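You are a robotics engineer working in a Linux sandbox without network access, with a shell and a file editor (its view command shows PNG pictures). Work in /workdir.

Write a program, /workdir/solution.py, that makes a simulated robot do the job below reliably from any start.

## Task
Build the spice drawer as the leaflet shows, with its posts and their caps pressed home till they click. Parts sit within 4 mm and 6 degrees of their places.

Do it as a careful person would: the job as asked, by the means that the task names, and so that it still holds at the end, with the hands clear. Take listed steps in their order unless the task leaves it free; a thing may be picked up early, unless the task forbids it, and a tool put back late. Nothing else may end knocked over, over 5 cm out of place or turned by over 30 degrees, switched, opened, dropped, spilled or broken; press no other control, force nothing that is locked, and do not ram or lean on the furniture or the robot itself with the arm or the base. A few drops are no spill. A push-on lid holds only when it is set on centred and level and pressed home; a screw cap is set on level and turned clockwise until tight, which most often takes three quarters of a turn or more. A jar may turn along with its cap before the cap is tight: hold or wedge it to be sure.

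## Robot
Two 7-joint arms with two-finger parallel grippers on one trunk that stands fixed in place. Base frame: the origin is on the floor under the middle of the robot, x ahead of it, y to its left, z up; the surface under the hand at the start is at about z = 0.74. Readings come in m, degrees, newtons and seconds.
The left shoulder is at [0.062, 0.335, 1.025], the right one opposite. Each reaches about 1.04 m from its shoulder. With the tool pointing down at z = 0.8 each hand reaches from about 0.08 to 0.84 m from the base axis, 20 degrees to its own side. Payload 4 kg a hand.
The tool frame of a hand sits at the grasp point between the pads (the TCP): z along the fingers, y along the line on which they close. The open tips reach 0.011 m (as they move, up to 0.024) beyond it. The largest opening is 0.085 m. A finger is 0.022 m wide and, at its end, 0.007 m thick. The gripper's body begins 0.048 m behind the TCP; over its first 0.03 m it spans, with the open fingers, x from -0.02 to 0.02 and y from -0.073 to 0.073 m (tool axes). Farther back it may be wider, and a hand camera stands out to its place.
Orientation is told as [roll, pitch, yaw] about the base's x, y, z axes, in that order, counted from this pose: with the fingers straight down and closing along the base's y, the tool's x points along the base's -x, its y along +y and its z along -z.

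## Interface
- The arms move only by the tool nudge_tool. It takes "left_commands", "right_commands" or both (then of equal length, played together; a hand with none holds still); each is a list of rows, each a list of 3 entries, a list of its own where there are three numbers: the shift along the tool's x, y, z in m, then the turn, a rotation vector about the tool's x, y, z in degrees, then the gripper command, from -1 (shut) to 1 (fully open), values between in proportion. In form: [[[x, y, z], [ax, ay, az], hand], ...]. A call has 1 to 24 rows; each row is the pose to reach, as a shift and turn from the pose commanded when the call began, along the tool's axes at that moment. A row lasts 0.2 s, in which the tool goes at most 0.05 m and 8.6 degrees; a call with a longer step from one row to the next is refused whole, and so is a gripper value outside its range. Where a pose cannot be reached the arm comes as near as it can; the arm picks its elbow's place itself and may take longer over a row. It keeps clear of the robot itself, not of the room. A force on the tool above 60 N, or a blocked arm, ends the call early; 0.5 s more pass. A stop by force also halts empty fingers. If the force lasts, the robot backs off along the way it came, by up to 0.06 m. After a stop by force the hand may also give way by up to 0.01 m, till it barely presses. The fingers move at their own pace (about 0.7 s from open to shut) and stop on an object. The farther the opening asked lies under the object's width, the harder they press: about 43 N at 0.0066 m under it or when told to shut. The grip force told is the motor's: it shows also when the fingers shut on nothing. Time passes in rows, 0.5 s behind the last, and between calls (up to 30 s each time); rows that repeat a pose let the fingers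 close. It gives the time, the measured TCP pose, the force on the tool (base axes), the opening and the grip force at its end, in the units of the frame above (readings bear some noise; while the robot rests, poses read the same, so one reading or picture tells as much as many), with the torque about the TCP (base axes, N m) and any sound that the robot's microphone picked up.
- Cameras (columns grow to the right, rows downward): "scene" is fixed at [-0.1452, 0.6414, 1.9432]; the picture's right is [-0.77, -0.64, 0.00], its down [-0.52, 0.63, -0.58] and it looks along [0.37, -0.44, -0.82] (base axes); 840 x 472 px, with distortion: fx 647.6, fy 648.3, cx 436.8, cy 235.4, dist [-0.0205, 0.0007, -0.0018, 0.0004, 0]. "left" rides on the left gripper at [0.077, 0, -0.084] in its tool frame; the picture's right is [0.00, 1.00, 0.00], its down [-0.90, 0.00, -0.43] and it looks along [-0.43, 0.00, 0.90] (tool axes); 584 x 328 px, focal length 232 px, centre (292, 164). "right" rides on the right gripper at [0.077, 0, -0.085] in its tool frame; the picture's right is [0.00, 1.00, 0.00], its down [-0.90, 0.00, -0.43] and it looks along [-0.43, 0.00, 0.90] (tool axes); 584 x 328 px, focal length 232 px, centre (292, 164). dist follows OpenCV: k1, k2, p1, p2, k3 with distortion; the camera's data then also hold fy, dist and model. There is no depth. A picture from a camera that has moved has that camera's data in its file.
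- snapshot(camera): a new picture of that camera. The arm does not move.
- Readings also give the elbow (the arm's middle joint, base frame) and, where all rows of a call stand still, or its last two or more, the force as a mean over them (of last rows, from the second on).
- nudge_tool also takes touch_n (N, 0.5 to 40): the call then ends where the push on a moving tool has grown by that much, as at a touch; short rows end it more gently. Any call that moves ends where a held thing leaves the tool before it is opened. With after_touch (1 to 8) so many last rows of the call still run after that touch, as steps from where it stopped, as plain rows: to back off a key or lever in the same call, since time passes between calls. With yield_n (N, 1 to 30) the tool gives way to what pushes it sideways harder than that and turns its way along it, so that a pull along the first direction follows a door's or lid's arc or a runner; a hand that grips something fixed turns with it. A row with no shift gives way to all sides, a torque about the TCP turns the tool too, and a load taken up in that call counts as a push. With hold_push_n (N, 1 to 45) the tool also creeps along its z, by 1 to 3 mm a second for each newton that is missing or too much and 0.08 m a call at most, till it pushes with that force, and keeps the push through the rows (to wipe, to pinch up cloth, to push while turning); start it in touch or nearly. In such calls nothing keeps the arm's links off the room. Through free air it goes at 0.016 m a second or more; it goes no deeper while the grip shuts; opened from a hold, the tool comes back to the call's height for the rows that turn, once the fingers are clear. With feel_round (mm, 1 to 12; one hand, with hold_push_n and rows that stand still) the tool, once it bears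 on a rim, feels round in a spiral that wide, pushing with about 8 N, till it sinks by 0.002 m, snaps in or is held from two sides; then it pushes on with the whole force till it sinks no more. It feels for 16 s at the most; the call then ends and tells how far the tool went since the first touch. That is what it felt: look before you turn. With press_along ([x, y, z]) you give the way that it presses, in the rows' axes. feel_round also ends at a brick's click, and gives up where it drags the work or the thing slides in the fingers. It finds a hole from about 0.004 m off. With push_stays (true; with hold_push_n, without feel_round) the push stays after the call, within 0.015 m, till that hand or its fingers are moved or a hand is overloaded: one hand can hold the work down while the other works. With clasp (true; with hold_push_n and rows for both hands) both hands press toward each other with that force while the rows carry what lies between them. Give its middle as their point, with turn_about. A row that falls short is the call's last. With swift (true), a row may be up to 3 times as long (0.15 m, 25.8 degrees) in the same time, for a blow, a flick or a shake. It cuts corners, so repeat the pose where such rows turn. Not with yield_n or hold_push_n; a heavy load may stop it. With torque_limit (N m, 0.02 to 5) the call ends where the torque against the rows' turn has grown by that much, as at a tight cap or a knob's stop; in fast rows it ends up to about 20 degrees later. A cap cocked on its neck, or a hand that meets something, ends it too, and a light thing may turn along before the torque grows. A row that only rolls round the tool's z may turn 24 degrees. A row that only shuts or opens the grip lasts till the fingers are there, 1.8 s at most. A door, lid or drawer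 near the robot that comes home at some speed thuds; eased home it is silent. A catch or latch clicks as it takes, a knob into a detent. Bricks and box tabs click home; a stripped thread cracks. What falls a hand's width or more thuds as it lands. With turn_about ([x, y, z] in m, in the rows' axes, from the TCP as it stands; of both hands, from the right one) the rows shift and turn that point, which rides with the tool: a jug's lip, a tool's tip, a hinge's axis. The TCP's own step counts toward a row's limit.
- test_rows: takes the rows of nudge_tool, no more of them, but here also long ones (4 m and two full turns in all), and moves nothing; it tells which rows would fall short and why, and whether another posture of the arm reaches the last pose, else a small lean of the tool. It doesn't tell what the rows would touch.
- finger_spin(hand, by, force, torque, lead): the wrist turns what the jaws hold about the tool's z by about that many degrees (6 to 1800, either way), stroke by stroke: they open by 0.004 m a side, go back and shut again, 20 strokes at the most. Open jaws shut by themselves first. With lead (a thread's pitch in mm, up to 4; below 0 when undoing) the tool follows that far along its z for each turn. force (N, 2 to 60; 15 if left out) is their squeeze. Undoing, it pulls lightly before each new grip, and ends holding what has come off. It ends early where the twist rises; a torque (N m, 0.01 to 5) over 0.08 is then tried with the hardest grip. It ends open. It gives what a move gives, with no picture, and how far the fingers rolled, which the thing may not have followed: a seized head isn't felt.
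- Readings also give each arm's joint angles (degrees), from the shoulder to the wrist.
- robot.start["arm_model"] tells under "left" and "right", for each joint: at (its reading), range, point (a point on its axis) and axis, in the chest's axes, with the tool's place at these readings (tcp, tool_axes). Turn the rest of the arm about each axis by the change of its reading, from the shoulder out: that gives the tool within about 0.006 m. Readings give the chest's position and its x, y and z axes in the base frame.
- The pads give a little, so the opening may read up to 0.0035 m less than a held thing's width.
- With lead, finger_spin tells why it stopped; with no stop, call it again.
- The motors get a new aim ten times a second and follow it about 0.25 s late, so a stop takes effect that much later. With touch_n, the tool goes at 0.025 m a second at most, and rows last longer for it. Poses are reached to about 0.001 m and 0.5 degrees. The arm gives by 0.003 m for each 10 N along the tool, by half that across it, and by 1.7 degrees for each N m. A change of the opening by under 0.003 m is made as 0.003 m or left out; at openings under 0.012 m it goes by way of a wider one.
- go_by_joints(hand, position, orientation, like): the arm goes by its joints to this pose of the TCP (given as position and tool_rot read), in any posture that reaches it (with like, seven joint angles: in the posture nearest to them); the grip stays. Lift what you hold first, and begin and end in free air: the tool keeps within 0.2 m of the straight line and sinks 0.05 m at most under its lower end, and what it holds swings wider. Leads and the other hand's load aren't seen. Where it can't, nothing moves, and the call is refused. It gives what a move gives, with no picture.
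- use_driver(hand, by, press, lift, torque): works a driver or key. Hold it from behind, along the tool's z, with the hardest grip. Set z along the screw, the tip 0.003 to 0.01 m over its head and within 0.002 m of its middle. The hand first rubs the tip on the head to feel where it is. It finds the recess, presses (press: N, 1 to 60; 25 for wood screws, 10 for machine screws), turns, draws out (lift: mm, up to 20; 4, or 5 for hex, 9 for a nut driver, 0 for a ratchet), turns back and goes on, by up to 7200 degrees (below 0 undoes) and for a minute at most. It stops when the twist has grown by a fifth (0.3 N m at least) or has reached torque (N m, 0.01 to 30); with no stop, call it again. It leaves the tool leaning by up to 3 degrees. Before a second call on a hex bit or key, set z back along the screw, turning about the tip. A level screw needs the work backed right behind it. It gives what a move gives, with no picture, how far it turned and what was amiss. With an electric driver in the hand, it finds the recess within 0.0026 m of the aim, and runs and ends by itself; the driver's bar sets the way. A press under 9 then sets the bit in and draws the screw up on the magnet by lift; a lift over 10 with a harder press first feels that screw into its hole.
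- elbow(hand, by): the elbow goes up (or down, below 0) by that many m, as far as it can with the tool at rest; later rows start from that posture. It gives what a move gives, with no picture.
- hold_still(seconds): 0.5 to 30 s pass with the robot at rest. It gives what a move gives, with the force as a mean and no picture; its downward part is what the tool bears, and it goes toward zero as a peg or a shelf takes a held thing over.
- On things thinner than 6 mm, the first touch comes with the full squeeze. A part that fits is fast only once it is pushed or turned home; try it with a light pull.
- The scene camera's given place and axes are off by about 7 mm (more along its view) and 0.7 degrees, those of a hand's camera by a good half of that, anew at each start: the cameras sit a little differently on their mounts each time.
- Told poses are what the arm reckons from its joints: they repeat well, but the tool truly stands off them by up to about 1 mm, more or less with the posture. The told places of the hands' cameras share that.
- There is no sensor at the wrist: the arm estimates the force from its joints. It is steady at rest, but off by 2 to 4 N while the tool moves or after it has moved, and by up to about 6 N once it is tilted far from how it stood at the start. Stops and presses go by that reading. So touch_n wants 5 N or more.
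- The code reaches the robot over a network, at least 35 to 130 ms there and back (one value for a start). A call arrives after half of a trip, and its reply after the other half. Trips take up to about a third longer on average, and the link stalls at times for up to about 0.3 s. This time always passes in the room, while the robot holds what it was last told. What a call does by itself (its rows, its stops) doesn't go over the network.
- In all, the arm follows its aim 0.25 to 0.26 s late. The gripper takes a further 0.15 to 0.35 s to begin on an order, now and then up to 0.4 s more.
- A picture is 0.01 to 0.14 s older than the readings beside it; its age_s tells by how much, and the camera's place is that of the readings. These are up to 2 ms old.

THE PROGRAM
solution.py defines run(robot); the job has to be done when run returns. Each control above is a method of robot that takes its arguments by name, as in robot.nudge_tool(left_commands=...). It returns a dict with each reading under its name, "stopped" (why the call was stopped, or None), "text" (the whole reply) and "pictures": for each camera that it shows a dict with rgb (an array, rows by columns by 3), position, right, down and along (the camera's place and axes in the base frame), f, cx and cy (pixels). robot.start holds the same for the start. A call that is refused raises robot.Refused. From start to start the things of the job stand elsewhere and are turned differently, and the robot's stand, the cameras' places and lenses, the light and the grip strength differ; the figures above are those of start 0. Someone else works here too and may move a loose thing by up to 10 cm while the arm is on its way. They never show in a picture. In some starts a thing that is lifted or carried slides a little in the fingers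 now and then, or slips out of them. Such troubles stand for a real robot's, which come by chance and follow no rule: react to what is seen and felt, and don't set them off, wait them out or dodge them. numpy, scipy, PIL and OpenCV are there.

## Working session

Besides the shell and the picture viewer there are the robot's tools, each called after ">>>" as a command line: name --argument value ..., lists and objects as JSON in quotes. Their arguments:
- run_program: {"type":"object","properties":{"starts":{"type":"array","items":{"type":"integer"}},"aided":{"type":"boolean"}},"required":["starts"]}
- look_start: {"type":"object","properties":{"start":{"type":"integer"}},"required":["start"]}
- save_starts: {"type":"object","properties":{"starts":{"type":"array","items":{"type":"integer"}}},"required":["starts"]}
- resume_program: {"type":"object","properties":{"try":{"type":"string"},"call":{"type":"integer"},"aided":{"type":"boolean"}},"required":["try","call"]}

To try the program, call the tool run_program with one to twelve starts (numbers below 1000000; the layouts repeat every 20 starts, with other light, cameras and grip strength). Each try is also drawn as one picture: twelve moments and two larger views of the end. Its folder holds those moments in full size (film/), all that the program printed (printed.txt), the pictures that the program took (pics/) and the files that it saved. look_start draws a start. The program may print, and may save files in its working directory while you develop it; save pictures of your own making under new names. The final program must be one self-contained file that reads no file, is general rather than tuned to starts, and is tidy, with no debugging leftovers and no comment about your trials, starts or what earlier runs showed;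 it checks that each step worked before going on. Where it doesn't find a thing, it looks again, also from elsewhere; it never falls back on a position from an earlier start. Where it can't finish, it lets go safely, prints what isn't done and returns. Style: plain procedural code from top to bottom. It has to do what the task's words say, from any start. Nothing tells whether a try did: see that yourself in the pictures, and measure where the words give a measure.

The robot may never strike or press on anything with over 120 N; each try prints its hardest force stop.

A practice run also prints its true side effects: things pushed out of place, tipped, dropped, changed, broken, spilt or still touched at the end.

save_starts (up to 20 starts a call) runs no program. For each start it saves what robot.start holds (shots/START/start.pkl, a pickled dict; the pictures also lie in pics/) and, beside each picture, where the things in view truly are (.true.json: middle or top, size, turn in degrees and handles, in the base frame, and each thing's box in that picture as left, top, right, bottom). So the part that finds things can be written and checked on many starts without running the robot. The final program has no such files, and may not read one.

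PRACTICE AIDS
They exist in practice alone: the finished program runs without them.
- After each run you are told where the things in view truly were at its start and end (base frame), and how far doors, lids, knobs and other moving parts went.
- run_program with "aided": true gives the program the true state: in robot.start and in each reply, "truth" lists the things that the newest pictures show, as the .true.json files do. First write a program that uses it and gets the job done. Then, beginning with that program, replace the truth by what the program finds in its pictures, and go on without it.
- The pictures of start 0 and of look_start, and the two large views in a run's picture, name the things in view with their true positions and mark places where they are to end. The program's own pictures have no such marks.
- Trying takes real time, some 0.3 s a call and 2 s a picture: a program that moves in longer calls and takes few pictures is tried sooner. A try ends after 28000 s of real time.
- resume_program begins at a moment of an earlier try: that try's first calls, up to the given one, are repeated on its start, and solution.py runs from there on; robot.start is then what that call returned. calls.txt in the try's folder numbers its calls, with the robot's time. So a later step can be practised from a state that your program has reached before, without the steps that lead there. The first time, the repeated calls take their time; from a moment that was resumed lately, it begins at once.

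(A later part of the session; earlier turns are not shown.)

View /workdir/o.png

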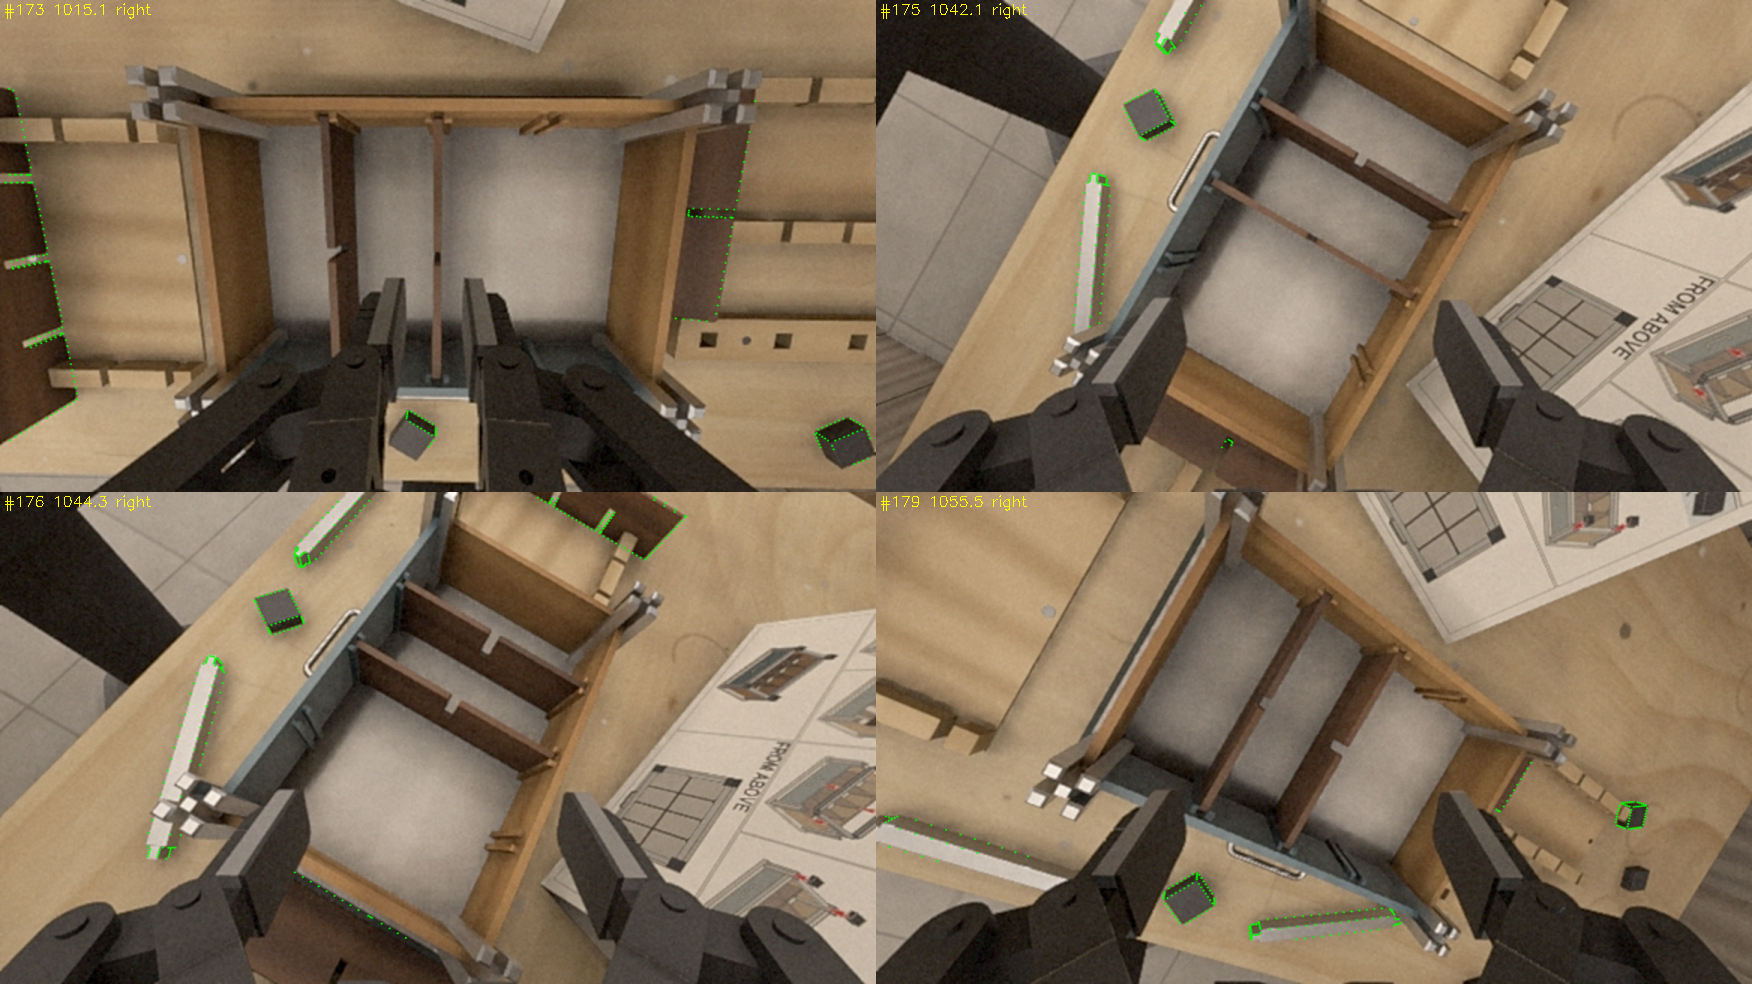

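```bash
cd /workdir && wc -l src/* dbg.py && cat src/a_models.py src/b_arm.py
```

```text
  229 src/a_models.py
  181 src/b_arm.py
  206 src/c_vision.py
  271 src/d_finding.py
  165 src/d_stray.py
  402 src/e_planning.py
  320 src/f_handling.py
  196 src/g_main.py
   48 dbg.py
 2018 total
"""Build the spice drawer of the leaflet.

Both hand cameras are calibrated on the drawer's bottom, the parts are found by fitting
their edges to the pictures, and each part is looked at again before it is gripped, in the
fingers, and in its place. Poses are 4x4 matrices in the base frame, in metres.
"""
from functools import cache
from itertools import product
from types import SimpleNamespace

import cv2
import numpy as np
from scipy.spatial.transform import Rotation

MM = 0.001
HANDS = ("left", "right")
OTHER = {"left": "right", "right": "left"}
SIDE = {"left": 1, "right": -1}

world = SimpleNamespace(last_view={})  # all that is known about the robot and the table; filled by run


# ---------------------------------------------------------------- poses


def pose(position=(0, 0, 0), turn=(0, 0, 0)):
    """A pose from a position and a rotation vector in degrees."""
    result = np.eye(4)
    result[:3, :3] = Rotation.from_rotvec(np.array(turn, float), degrees=True).as_matrix()
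    result[:3, 3] = position
    return result


def flat_pose(x, y, z, yaw=0.0):
    return pose((x, y, z), (0, 0, yaw))


def tool_pose(position, heading, tilt):
    """The camera sits on the side of heading; the fingers lean that way by tilt."""
    result = pose(position, (0, 0, heading)) @ pose(turn=(0, -tilt, 0))
    return result @ np.diag([1.0, -1.0, -1.0, 1.0])


def shifted(start, shift):
    result = start.copy()
    result[:3, 3] += shift
    return result


def raised(start, height):
    return shifted(start, (0, 0, height))


def backed_off(tool):
    return tool @ pose((0, 0, -0.11))


def unit(vectors):
    return vectors / np.linalg.norm(vectors, axis=-1, keepdims=True)


def inverse(of):
    return np.linalg.inv(of)


def middle_of(part):
    return transform(part.place, (part.shape.low + part.shape.high) / 2)


def transform(by, points):
    return points @ by[:3, :3].T + by[:3, 3]


def turn_of(matrix):
    return Rotation.from_matrix(matrix[:3, :3]).as_rotvec(degrees=True)


def yaw_of(matrix):
    return np.degrees(np.arctan2(matrix[1, 0], matrix[0, 0]))


def heading_of(tool):
    return np.degrees(np.arctan2(tool[0, 1], -tool[1, 1]))


def tilt_of(tool):
    return np.degrees(np.arctan2(tool[2, 0], -tool[2, 2]))


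def gap_between(first, second):
    """Distance and angle between two poses."""
    step = inverse(first) @ second
    return np.linalg.norm(step[:3, 3]), np.linalg.norm(turn_of(step))


QUARTER_TURNS = [pose(turn=turn) for turn in Rotation.create_group("O").as_rotvec(degrees=True)]
FACES = [pose(turn=turn) for turn in (  # each brings another face of a part to the top
    (0, 0, 0), (90, 0, 0), (-90, 0, 0), (0, 90, 0), (0, -90, 0), (180, 0, 0))]


# ---------------------------------------------------------------- shapes
# A shape is a set of boxes (low corner, high corner) and points along its edges. A part's
# frame has x along its length and z up, with the origin in the middle of its seat.


def box(x, y, z):
    """A box from three spans in mm; a single number is a half width."""
    spans = [(-span, span) if np.isscalar(span) else sorted(span) for span in (x, y, z)]
    return np.array(spans, float).T * MM


def box_distance(points, boxes):
    """Signed distance of each point to each box."""
    beyond = np.maximum(boxes[:, 0] - points[:, None], points[:, None] - boxes[:, 1])
    return np.linalg.norm(np.maximum(beyond, 0), axis=2) + np.minimum(beyond.max(axis=2), 0)


def box_corners(boxes):
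    upper = np.array(list(product((False, True), repeat=3)))
    return np.where(upper, boxes[:, 1, None], boxes[:, 0, None]).reshape(-1, 3)


def box_edges(boxes, count):
    """Points on all edges of the boxes, and the edges' directions."""
    points, directions = [], []
    for corners, axis, first, second in product(boxes, range(3), (0, 1), (0, 1)):
        shares = count(corners[1, axis] - corners[0, axis])
        line = np.empty((len(shares), 3))
        line[:, axis] = corners[0, axis] + shares * (corners[1, axis] - corners[0, axis])
        line[:, axis - 1] = corners[first, axis - 1]
        line[:, axis - 2] = corners[second, axis - 2]
        points.append(line)
        directions.append(np.tile(np.eye(3)[axis], (len(line), 1)))
    return np.vstack(points), np.vstack(directions)


def shares_for_seeing(length):
    count = int(np.ceil(1.2 * np.sqrt(length / MM))) * (length > 2 * MM)
    return (np.arange(count) + 1) / (count + 1)


def shares_for_touching(length):
    return np.linspace(0, 1, int(length / (5 * MM)) + 2)


def make_shape(boxes, hull=None, holes=()):
    """The boxes give edges and hide things; the hull is what can be hit, its first box the body."""
    solid = np.array(boxes)
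    points, directions = box_edges(solid, shares_for_seeing)
    across = np.roll(directions, 1, axis=1), np.roll(directions, 2, axis=1)
    filled = sum(box_distance(points + 0.2 * MM * (a * across[0] + b * across[1]), solid).min(1) < 0
                 for a, b in product((-1, 1), repeat=2))
    points, directions = points[filled == 1], directions[filled == 1]
    if holes:
        rims, rim_directions = box_edges(holes, shares_for_seeing)
        top = rims[:, 2] > -0.1 * MM
        points = np.vstack([points, rims[top]])
        directions = np.vstack([directions, rim_directions[top]])
    hull = solid if hull is None else np.array(hull)
    return SimpleNamespace(boxes=solid, points=points, directions=directions, hull=hull,
                           outline=box_edges(hull, shares_for_touching)[0], corners=box_corners(hull),
                           low=hull[:, 0].min(0), high=hull[:, 1].max(0))


HOLE_X, HOLE_Y, PITCH = 136, 86, 65
CORNERS = list(product((-1, 1), repeat=2))
RIBS = [box((x + 3 * side, x + 7.5 * side), (3, 8), (0, 58))
        for x in (-PITCH, 0, PITCH) for side in (-1, 1)]
RIB_HULLS = [box((x - 10, x + 10), (3, 8), (0, 62)) for x in (-PITCH, 0, PITCH)]
LONG_WALL = box(130, 3, (0, 66))
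HANDLE = box(38, (-23, -3), (32, 42))

SHAPES = {
    "bottom": make_shape(
        [box(152, 102, (-16, 0))],
        holes=[box((a * HOLE_X - 6.35, a * HOLE_X + 6.35), (b * HOLE_Y - 6.35, b * HOLE_Y + 6.35),
                   (-14, 0)) for a, b in CORNERS]),
    "post": make_shape(
        [box((3.6 * a, 12 * a), (3.6 * b, 12 * b), (0, 90.5)) for a, b in CORNERS]
        + [box((4.9 * a, 10.7 * a), (4.9 * b, 10.7 * b), (90.5, 92)) for a, b in CORNERS]
        + [box(6, 6, (-11, 0)), box(2.8, 2.8, (0, 92))],
        hull=[box(12, 12, (0, 92)), box(6, 6, (-12, 0))]),
    "front": make_shape([LONG_WALL, *RIBS], hull=[LONG_WALL, *RIB_HULLS, HANDLE]),
    "back": make_shape([LONG_WALL, *RIBS], hull=[LONG_WALL, *RIB_HULLS]),
    "side": make_shape([box(80, 3, (0, 66))]),
    "short divider": make_shape(
        [box((3, 82), 2.5, (0, 58)), box((-82, -3), 2.5, (0, 58)), box(3, 2.5, (0, 29))],
        hull=[box(82, 2.5, (0, 58))]),
    "long divider": make_shape(
        [box(131.5, 2.5, (29, 58))]
        + [box((a * start, a * end), 2.5, (0, 29))
           for a in (-1, 1) for start, end in ((3, PITCH - 3), (PITCH + 3, 131.5))],
        hull=[box(131.5, 2.5, (0, 58))]),
    "long rail": make_shape(
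        [box(122, 7, (0, 14)), box((122, 130), 3, (0, 14)), box((-130, -122), 3, (0, 14))]),
    "short rail": make_shape(
        [box(72, 7, (0, 14)), box((72, 80), 3, (0, 14)), box((-80, -72), 3, (0, 14))]),
    "cap": make_shape([box(15.35, 15.35, (0, 14))], holes=[box(12.35, 12.35, (-1, 0))]),
}

FINGER_HALF_WIDTH = 11 * MM
CAMERA_IN_TOOL = np.array([77, 0, -85]) * MM
CAMERA_VIEW = np.array([-0.43, 0, 0.903])


def finger_reach(opening):
    """How far the finger tips reach beyond the TCP."""
    return np.sqrt((57 * MM) ** 2 - (opening / 2 - 5.5 * MM) ** 2) - 32.7 * MM


@cache
def hand_boxes(opening):
    """The hand in its tool frame; the first two boxes are the pads."""
    half, tip = opening / 2 / MM, finger_reach(opening) / MM
    fingers = [(11, half, half + 7, tip, tip - 38),
               (12, half + 2, half + 13, tip - 6, tip - 38),
               (18, half, half + 31, tip - 39, tip - 58),
               (20, 0.3 * half + 2, 0.7 * half + 46, tip - 56, tip - 75),
               (20, 0, 0.3 * half + 63, tip - 72, -100)]
    return np.array(
        [box(width, (side * inner, side * outer), (low, high))
         for width, inner, outer, low, high in fingers for side in (-1, 1)]
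        + [box(20, 42, (-100, -48)), box(39, 42, (-200, -98)), box((-61, -30), 18, (-119, -79)),
           box((58, 108), 22, (-116, -80)), box((30, 100), 46, (-170, -105)),
           box(55, 55, (-330, -200))])


def debug(*what):
    print("%6.1f" % world.reading["time"], *(each if isinstance(each, (str, bool)) else np.round(each, 3) for each in what))


# ---------------------------------------------------------------- the arms

TOOL_AT_ZERO = np.diag([-1.0, 1.0, -1.0])
JOINT_SIGNS = {"left": np.array([-1, 1, 1, 1, 1, 1, 1]), "right": np.array([1, 1, -1, 1, -1, 1, -1])}
JOINT_LOW = np.array([-150, 5, -150, 10, -150, 15, -162])
JOINT_HIGH = np.array([150, 115, 150, 141, 150, 112, 162])
SWIVELS = np.arange(-20, 81, 10)
WIDE_OPEN = 85 * MM
SHUT = 0.0


class Trouble(Exception):
    """A step did not go as planned. It tells why, and may name a point to look at."""


def take_reply(reply):
    world.reading = reply
    world.clicked = world.clicked or any(
        "heard" in line and ("snap" in line or "click" in line) for line in reply["text"].split("\n"))
    return reply


def measured(hand):
    result = np.eye(4)
    turn = Rotation.from_euler("xyz", world.reading[hand + "_tool_rot"], degrees=True)
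    result[:3, :3] = turn.as_matrix() @ TOOL_AT_ZERO
    result[:3, 3] = world.reading[hand + "_position"]
    return result


def opening_of(hand):
    return world.reading[hand + "_gripper_width"]


def force_on(hand):
    return np.array(world.reading[hand + "_force"])


def arm_geometry(start, hand):
    """Shoulder, and the lengths of upper arm, forearm and hand."""
    model = start["arm_model"][hand]
    points = np.array([*model["point"], model["tcp"]])
    shoulder = np.array(start["chest position"]) + [points[0, 0], points[0, 1], points[1, 2]]
    return shoulder, np.linalg.norm(points[[3, 5, 7]] - points[[1, 3, 5]], axis=1)


def postures(hand, tool):
    """Joint angles for a tool pose at several places of the elbow, and how strained each is."""
    shoulder, (upper, fore, palm) = world.arms[hand]
    axis = tool[:3, 3] - palm * tool[:3, 2] - shoulder
    span = np.linalg.norm(axis)
    if not 0.26 < span < upper + fore - 0.006:
        return np.zeros((1, 7)), np.array([np.inf])
    axis /= span
    along = (upper ** 2 - fore ** 2 + span ** 2) / (2 * span)
    up = np.array([0, 0, 1]) - axis * axis[2]
    up /= np.linalg.norm(up)
    swivel = np.radians(SWIVELS)[:, None]
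    elbow = along * axis + np.sqrt(upper ** 2 - along ** 2) * (
        np.cos(swivel) * up + np.sin(swivel) * np.cross(up, axis) * SIDE[hand])
    links = elbow / upper, (span * axis - elbow) / fore
    hinge = np.cross(*links)
    hinge /= np.linalg.norm(hinge, axis=1, keepdims=True)
    frames = [np.stack([np.cross(hinge, link), hinge, link], axis=2) for link in links]
    wrist = frames[1].transpose(0, 2, 1) @ tool[:3, :3] @ np.diag([-1, -1, 1])
    bend = np.degrees(np.arccos((links[0] * links[1]).sum(1)))
    joints = np.column_stack([ball_angles(frames[0]), bend, ball_angles(wrist)])
    excess = np.maximum(JOINT_LOW - joints, joints - JOINT_HIGH)
    strain = ((SWIVELS - 25) / 60) ** 2 + ((np.maximum(excess + 20, 0) / 20) ** 2).sum(1)
    return joints * JOINT_SIGNS[hand], np.where(excess.max(1) > 0, np.inf, strain)


def ball_angles(frames):
    """The z-y-z angles of rotation matrices."""
    return np.degrees(np.column_stack([np.arctan2(frames[:, 1, 2], frames[:, 0, 2]),
                                       np.arccos(np.clip(frames[:, 2, 2], -1, 1)),
                                       np.arctan2(frames[:, 2, 1], -frames[:, 2, 0])]))


def strain_at(hand, tool):
    return postures(hand, tool)[1].min()


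def holds(hand):
    return world.held is not None and world.held.hand == hand


def grips(plan):
    return plan.grasp.width - 3.5 * MM < opening_of(plan.hand) < plan.grasp.width + 2 * MM


def check_hold():
    """Follow the part that is held, and notice when it has slipped out."""
    if plan := world.held:
        plan.part.place = measured(plan.hand) @ inverse(plan.grasp.tool)
        if not grips(plan):
            world.held = None
            lose(plan.part)
            raise Trouble(f"the {plan.part.kind} has slipped out", middle_of(plan.part))


def follow(hand, path, touch=None):
    """Run the tool through these poses. Tells whether it went all the way."""
    grip = float(np.clip(2 * world.asked[hand] / WIDE_OPEN - 1, -1, 1))
    options = {"touch_n": touch} if touch else {}
    for first in range(0, len(path), 24):
        start, poses = world.aim[hand], path[first:first + 24]
        steps = [inverse(start) @ goal for goal in poses]
        rows = [[step[:3, 3].tolist(), turn_of(step).tolist(), grip] for step in steps]
        reply = take_reply(world.robot.nudge_tool(**{hand + "_commands": rows}, **options))
        stopped = reply["stopped"] or "out of reach" in reply["text"]
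        world.aim[hand] = measured(hand) if stopped else poses[-1]
        if "on the row's line" in (reply["stopped"] or ""):
            line = poses[-1][:3, 3] - start[:3, 3]
            share = (measured(hand)[:3, 3] - start[:3, 3]) @ line / max(line @ line, 1e-12)
            world.aim[hand] = shifted(poses[-1], (share - 1) * line)
        check_hold()
        if stopped:
            return False
    return True


def line_to(start, goal, step):
    distance, angle = gap_between(start, goal)
    count = max(1, int(np.ceil(max(distance / step, angle / 7.5))))
    turn = turn_of(inverse(start) @ goal)
    return [shifted(start @ pose(turn=turn * share), (goal[:3, 3] - start[:3, 3]) * share)
            for share in np.arange(1, count + 1) / count]


def move(hand, goal, step=0.035, touch=None):
    return follow(hand, line_to(world.aim[hand], goal, step), touch)


def set_fingers(hand, opening):
    world.asked[hand] = opening
    follow(hand, [world.aim[hand]])


def go_by_joints(hand, goal, joints):
    turn = Rotation.from_matrix(goal[:3, :3] @ TOOL_AT_ZERO).as_euler("xyz", degrees=True)
    try:
        reply = take_reply(world.robot.go_by_joints(
            hand=hand, position=goal[:3, 3].tolist(), orientation=turn.tolist(), like=joints.tolist()))
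    except world.robot.Refused:
        return
    world.aim[hand] = measured(hand) if reply["stopped"] else goal
    check_hold()
    if reply["stopped"]:
        raise Trouble(reply["stopped"])


def route(hand, start, goal):
    """Even steps from start to goal, turning the way round that suits the arm best."""
    turn = (heading_of(goal) - heading_of(start)) % 360
    routes = []
    for swing in (turn, turn - 360):
        lean = turn_of(inverse(start) @ pose(turn=(0, 0, -swing)) @ goal)
        shift = goal[:3, 3] - start[:3, 3]
        count = int(max(np.linalg.norm(shift) / 0.2, abs(swing) / 40, np.linalg.norm(lean) / 40)) + 1
        steps = [pose(turn=(0, 0, swing * share)) @ start @ pose(turn=lean * share)
                 for share in np.arange(1, count + 1) / count]
        for index, step in enumerate(steps, 1):
            step[:3, 3] = start[:3, 3] + shift * index / count
        strains = np.minimum([strain_at(hand, step) for step in steps], 20)
        routes.append((strains.max() + abs(swing) / 360, steps))
    return min(routes, key=lambda entry: entry[0])[1]


def travel(hand, goal):
    """Go through free air, in a good posture all the way, with a load above all else."""
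    for step in route(hand, world.aim[hand], goal):
        if holds(hand):
            step = max(step, aloft(step, world.held.grasp), key=lambda tool: tool[2, 3])
        joints, strains = postures(hand, step)
        if np.isfinite(strains.min()):
            go_by_joints(hand, step, joints[strains.argmin()])
    if gap_between(world.aim[hand], step)[0] > MM and not move(hand, step):
        raise Trouble("a place is out of reach")
```

```bash
cd /workdir && cat src/c_vision.py
```

```text
# ---------------------------------------------------------------- pictures


def edge_field(rgb):
    """For each pixel, an edge's normal as (cos, sin) of twice its angle, scaled by its clarity."""
    smooth = cv2.GaussianBlur(np.log(rgb + 25), (0, 0), 0.7)
    across = cv2.Sobel(smooth, cv2.CV_32F, 1, 0) / 8
    down = cv2.Sobel(smooth, cv2.CV_32F, 0, 1) / 8
    xx, xy, yy = (across * across).sum(2), (across * down).sum(2), (down * down).sum(2)
    floor = max(10 * np.median(xx + yy), 0.025 ** 2)
    return np.dstack([xx - yy, 2 * xy]) / (xx + yy + floor)[..., None]


def make_view(hand, picture):
    told = np.eye(4)
    axes = np.column_stack([picture["right"], picture["down"], picture["along"]])
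    told[:3, :3], told[:3, 3] = Rotation.from_matrix(axes).as_matrix(), picture["position"]
    rgb = np.asarray(picture["rgb"], np.float32)
    world.last_view[hand] = SimpleNamespace(
        hand=hand, told=told, focal=picture["f"], centre=np.array([picture["cx"], picture["cy"]]) - 0.5,
        rgb=rgb, edges=edge_field(rgb), tool=measured(hand),
        hands=[(measured(each), hand_boxes(opening_of(each))[:11 if each == hand else None])
               for each in HANDS])
    return world.last_view[hand]


def take_view(hand):
    return make_view(hand, world.robot.snapshot(camera=hand)["pictures"][hand])


def camera_of(view):
    return view.told @ world.camera_fix[view.hand]


def project(view, points):
    """Pixels of points, and their depths."""
    local = transform(inverse(camera_of(view)), points)
    depth = np.maximum(local[:, 2], MM)
    return local[:, :2] / depth[:, None] * view.focal + view.centre, depth


def sample(image, pixels, interpolation=cv2.INTER_LINEAR):
    return cv2.remap(image, pixels.astype(np.float32), None, interpolation)


def in_picture(view, pixels, margin=3):
    height, width = view.rgb.shape[:2]
    return ((pixels > margin) & (pixels < [width - 1 - margin, height - 1 - margin])).all(-1)


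def hidden(view, points, blockers):
    """Which points lie behind one of the blockers (pose, boxes) or behind a hand."""
    result = np.zeros(len(points), bool)
    for place, boxes in [*blockers, *view.hands]:
        into = inverse(place)
        start = transform(into, points)
        ray = transform(into, camera_of(view)[:3, 3]) - start + 1e-9
        low = (boxes[:, 0] + 0.1 * MM - start[:, None]) / ray[:, None]
        high = (boxes[:, 1] - 0.1 * MM - start[:, None]) / ray[:, None]
        enter, leave = np.minimum(low, high).max(2), np.maximum(low, high).min(2)
        result |= ((enter < leave) & (leave > 0.004) & (enter < 1)).any(1)
    return result


def visible_edges(view, bodies, blockers):
    """The edge points of the bodies (shape, pose) that the view shows, with their directions."""
    points = np.vstack([transform(place, shape.points) for shape, place in bodies])
    directions = np.vstack([shape.directions @ place[:3, :3].T for shape, place in bodies])
    rays = points - camera_of(view)[:3, 3]
    rays /= np.linalg.norm(rays, axis=1, keepdims=True)
    pixels, depth = project(view, points)
    keep = in_picture(view, pixels) & (depth > 0.02) & (np.abs((rays * directions).sum(1)) < 0.985)
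    points, directions = points[keep], directions[keep]
    keep = ~hidden(view, points, [*blockers, *((place, shape.boxes) for shape, place in bodies)])
    return points[keep], directions[keep]


def edge_geometry(view, points, directions, frame):
    """Pixels and normals of edge points, and how the pixels follow a small move of the frame."""
    pixels, depth = project(view, points)
    axes = camera_of(view)[:3, :3].T
    slope = (pixels - view.centre) / view.focal
    follow_point = (axes[:2] - slope[:, :, None] * axes[2]) * (view.focal / depth)[:, None, None]
    tangents = np.einsum("nij,nj->ni", follow_point, directions)
    tangents /= np.linalg.norm(tangents, axis=1, keepdims=True)
    by_shift = follow_point @ frame[:3, :3]
    by_turn = np.cross(transform(inverse(frame), points)[:, None], by_shift) * np.pi / 180
    return pixels, tangents[:, ::-1] * [1, -1], np.concatenate([by_shift, by_turn], axis=2)


def edge_support(view, pixels, normals):
    """How clearly the picture has an edge with that normal there, from -1 to 1."""
    field = sample(view.edges, pixels)
    return (field[..., 0] * (normals[:, 0] ** 2 - normals[:, 1] ** 2)
            + field[..., 1] * 2 * normals[:, 0] * normals[:, 1])


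def edge_offsets(view, pixels, normals, radius):
    """How far along its normal the nearest clear edge lies from each pixel, and a weight."""
    steps = np.arange(-radius - 1, radius + 1.01, 0.5)
    line = pixels[:, None] + steps[:, None] * normals[:, None]
    tangents = (normals[:, ::-1] * [1, -1])[:, None]
    profile = sum(sample(view.rgb, line + side * tangents, cv2.INTER_CUBIC) for side in (-1, 0, 1))
    slope = np.linalg.norm(profile[:, 2:] - profile[:, :-2], axis=2)
    before, here, after = slope[:, :-2], slope[:, 1:-1], slope[:, 2:]
    support = edge_support(view, line[:, 2:-2].transpose(1, 0, 2), normals).T
    merit = (here >= before) & (here >= after)
    merit = merit * np.maximum(support, 0) * np.exp(-0.5 * (steps[2:-2] / radius) ** 2) * here ** 0.5
    rows, best = np.arange(len(pixels)), merit.argmax(1)
    before, here, after = before[rows, best], here[rows, best], after[rows, best]
    offsets = steps[2:-2][best] + 0.25 * (before - after) / np.minimum(before - 2 * here + after, -1e-6)
    return np.clip(offsets, -radius, radius), np.maximum(support[rows, best], 0) * (merit[rows, best] > 0)


def moved_by(frame, step):
    """The motion in the base frame that moves frame by step (shift and turn along its axes)."""
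    return frame @ pose(step[:3], step[3:]) @ inverse(frame)


def sweep(bodies, frame, views, blockers, spans, count):
    """Distinct steps of the frame, within the spans, that put many edge points on edges."""
    seen = [(view, *visible_edges(view, bodies, blockers)) for view in views]
    seen = [(view, *edge_geometry(view, points, directions, frame))
            for view, points, directions in seen if len(points)]
    if not seen or not any(spans):
        return []
    pace = np.sqrt(np.vstack([(jacobian ** 2).sum(1) for *_, jacobian in seen]).mean(0))
    sizes = np.ceil(np.array(spans) * pace / 1.1)
    while np.prod(2 * sizes + 1) > 20000:
        sizes = np.ceil(sizes * 0.9 - 0.3 * (sizes > 1))
    axes = [np.linspace(-span, span, int(2 * size + 1)) for span, size in zip(spans, sizes)]
    steps = np.stack(np.meshgrid(*axes), axis=-1).reshape(-1, 6).astype(np.float32)
    total = np.zeros(len(steps))
    for view, pixels, normals, jacobian in seen:
        shifts = (steps @ jacobian.reshape(-1, 6).T.astype(np.float32)).reshape(len(steps), -1, 2)
        total += edge_support(view, shifts + pixels.astype(np.float32), normals).sum(1)
    peaks = []
    for _ in range(count):
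        peaks.append(steps[total.argmax()].astype(float))
        total[np.linalg.norm((steps - peaks[-1]) * pace, axis=1) < 2.5] = -np.inf
    return peaks


def refine(bodies, frame, views, blockers, first, spread):
    """Move the bodies by a first step of the frame, then onto the nearest edges, held by spread."""
    motion = moved_by(frame, first)
    bodies, frame = [(shape, motion @ place) for shape, place in bodies], motion @ frame
    seen = [(view, *visible_edges(view, bodies, blockers)) for view in views]
    seen = [entry for entry in seen if len(entry[1])]
    stiffness, step, hits = np.diag(1 / np.array(spread) ** 2), np.zeros(6), []
    for radius in (2.5, 2, 1.5, 1.5, 1.5):
        matrix, vector, hits, now = stiffness.copy(), -stiffness @ step, [], moved_by(frame, step)
        for view, points, directions in seen:
            pixels, normals, jacobian = edge_geometry(
                view, transform(now, points), directions @ now[:3, :3].T, now @ frame)
            offsets, weights = edge_offsets(view, pixels, normals, radius)
            hits += list((weights > 0.25) & (np.abs(offsets) < 0.9))
            weights = weights / (1 + (offsets / (0.35 * radius)) ** 2)
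            rows = np.einsum("ni,nij->nj", normals, jacobian)
            matrix += rows.T @ (rows * weights[:, None])
            vector += rows.T @ (offsets * weights)
        step = step + np.linalg.solve(matrix, vector)
    return SimpleNamespace(motion=moved_by(frame, step) @ motion, share=sum(hits) / max(len(hits), 1),
                           count=len(hits), merit=sum(hits) - 0.35 * len(hits))


def fit(bodies, frame, views, blockers, spans, spread, guesses=2):
    """The motion that makes the edges of the bodies (shape, pose) match the views.

    The frame is searched within the spans, but a match away from where the bodies are
    thought to be has to be clearly better. Also tells the share of edge points on edges.
    """
    near = refine(bodies, frame, views, blockers, np.zeros(6), spread)
    near.merit += 3 + 0.03 * near.count
    others = [refine(bodies, frame, views, blockers, step, spread)
              for step in sweep(bodies, frame, views, blockers, spans, guesses)]
    return max([near, *others], key=lambda result: result.merit)


def fit_camera(hand, views, bottom):
    """Find how the camera sits on its mount, together with the pose of the bottom it sees."""
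    shape = SHAPES["bottom"]
    stiffness = np.diag(1 / np.array([6 * MM] * 3 + [0.7] * 3 + [0.05, 0.05, 1e-6, 1e-3, 1e-3, 10]) ** 2)
    for radius in (10, 8, 6, 4, 3, 2, 1.5, 1.5, 1.5):
        fix = world.camera_fix[hand]
        matrix, hits = stiffness.copy(), []
        vector = -stiffness @ np.concatenate([fix[:3, 3], turn_of(fix), np.zeros(6)])
        for view in views:
            points, directions = visible_edges(view, [(shape, bottom)], [])
            top = transform(inverse(bottom), points)[:, 2] > -0.1 * MM
            if not top.any():
                continue
            pixels, normals, by_bottom = edge_geometry(view, points[top], directions[top], bottom)
            by_camera = -edge_geometry(view, points[top], directions[top], camera_of(view))[2]
            offsets, weights = edge_offsets(view, pixels, normals, radius)
            hits.append((weights > 0.25) & (np.abs(offsets) < 0.6))
            weights = weights / (1 + (offsets / (0.3 * radius)) ** 2)
            rows = np.einsum("ni,nij->nj", normals, np.concatenate([by_camera, by_bottom], axis=2))
            matrix += rows.T @ (rows * weights[:, None])
            vector += rows.T @ (offsets * weights)
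        step = np.linalg.solve(matrix, vector)
        world.camera_fix[hand] = fix @ pose(step[:3], step[3:6])
        bottom = bottom @ pose(step[6:9], step[9:])
    return bottom, np.concatenate(hits).mean() if hits else 0.0
```

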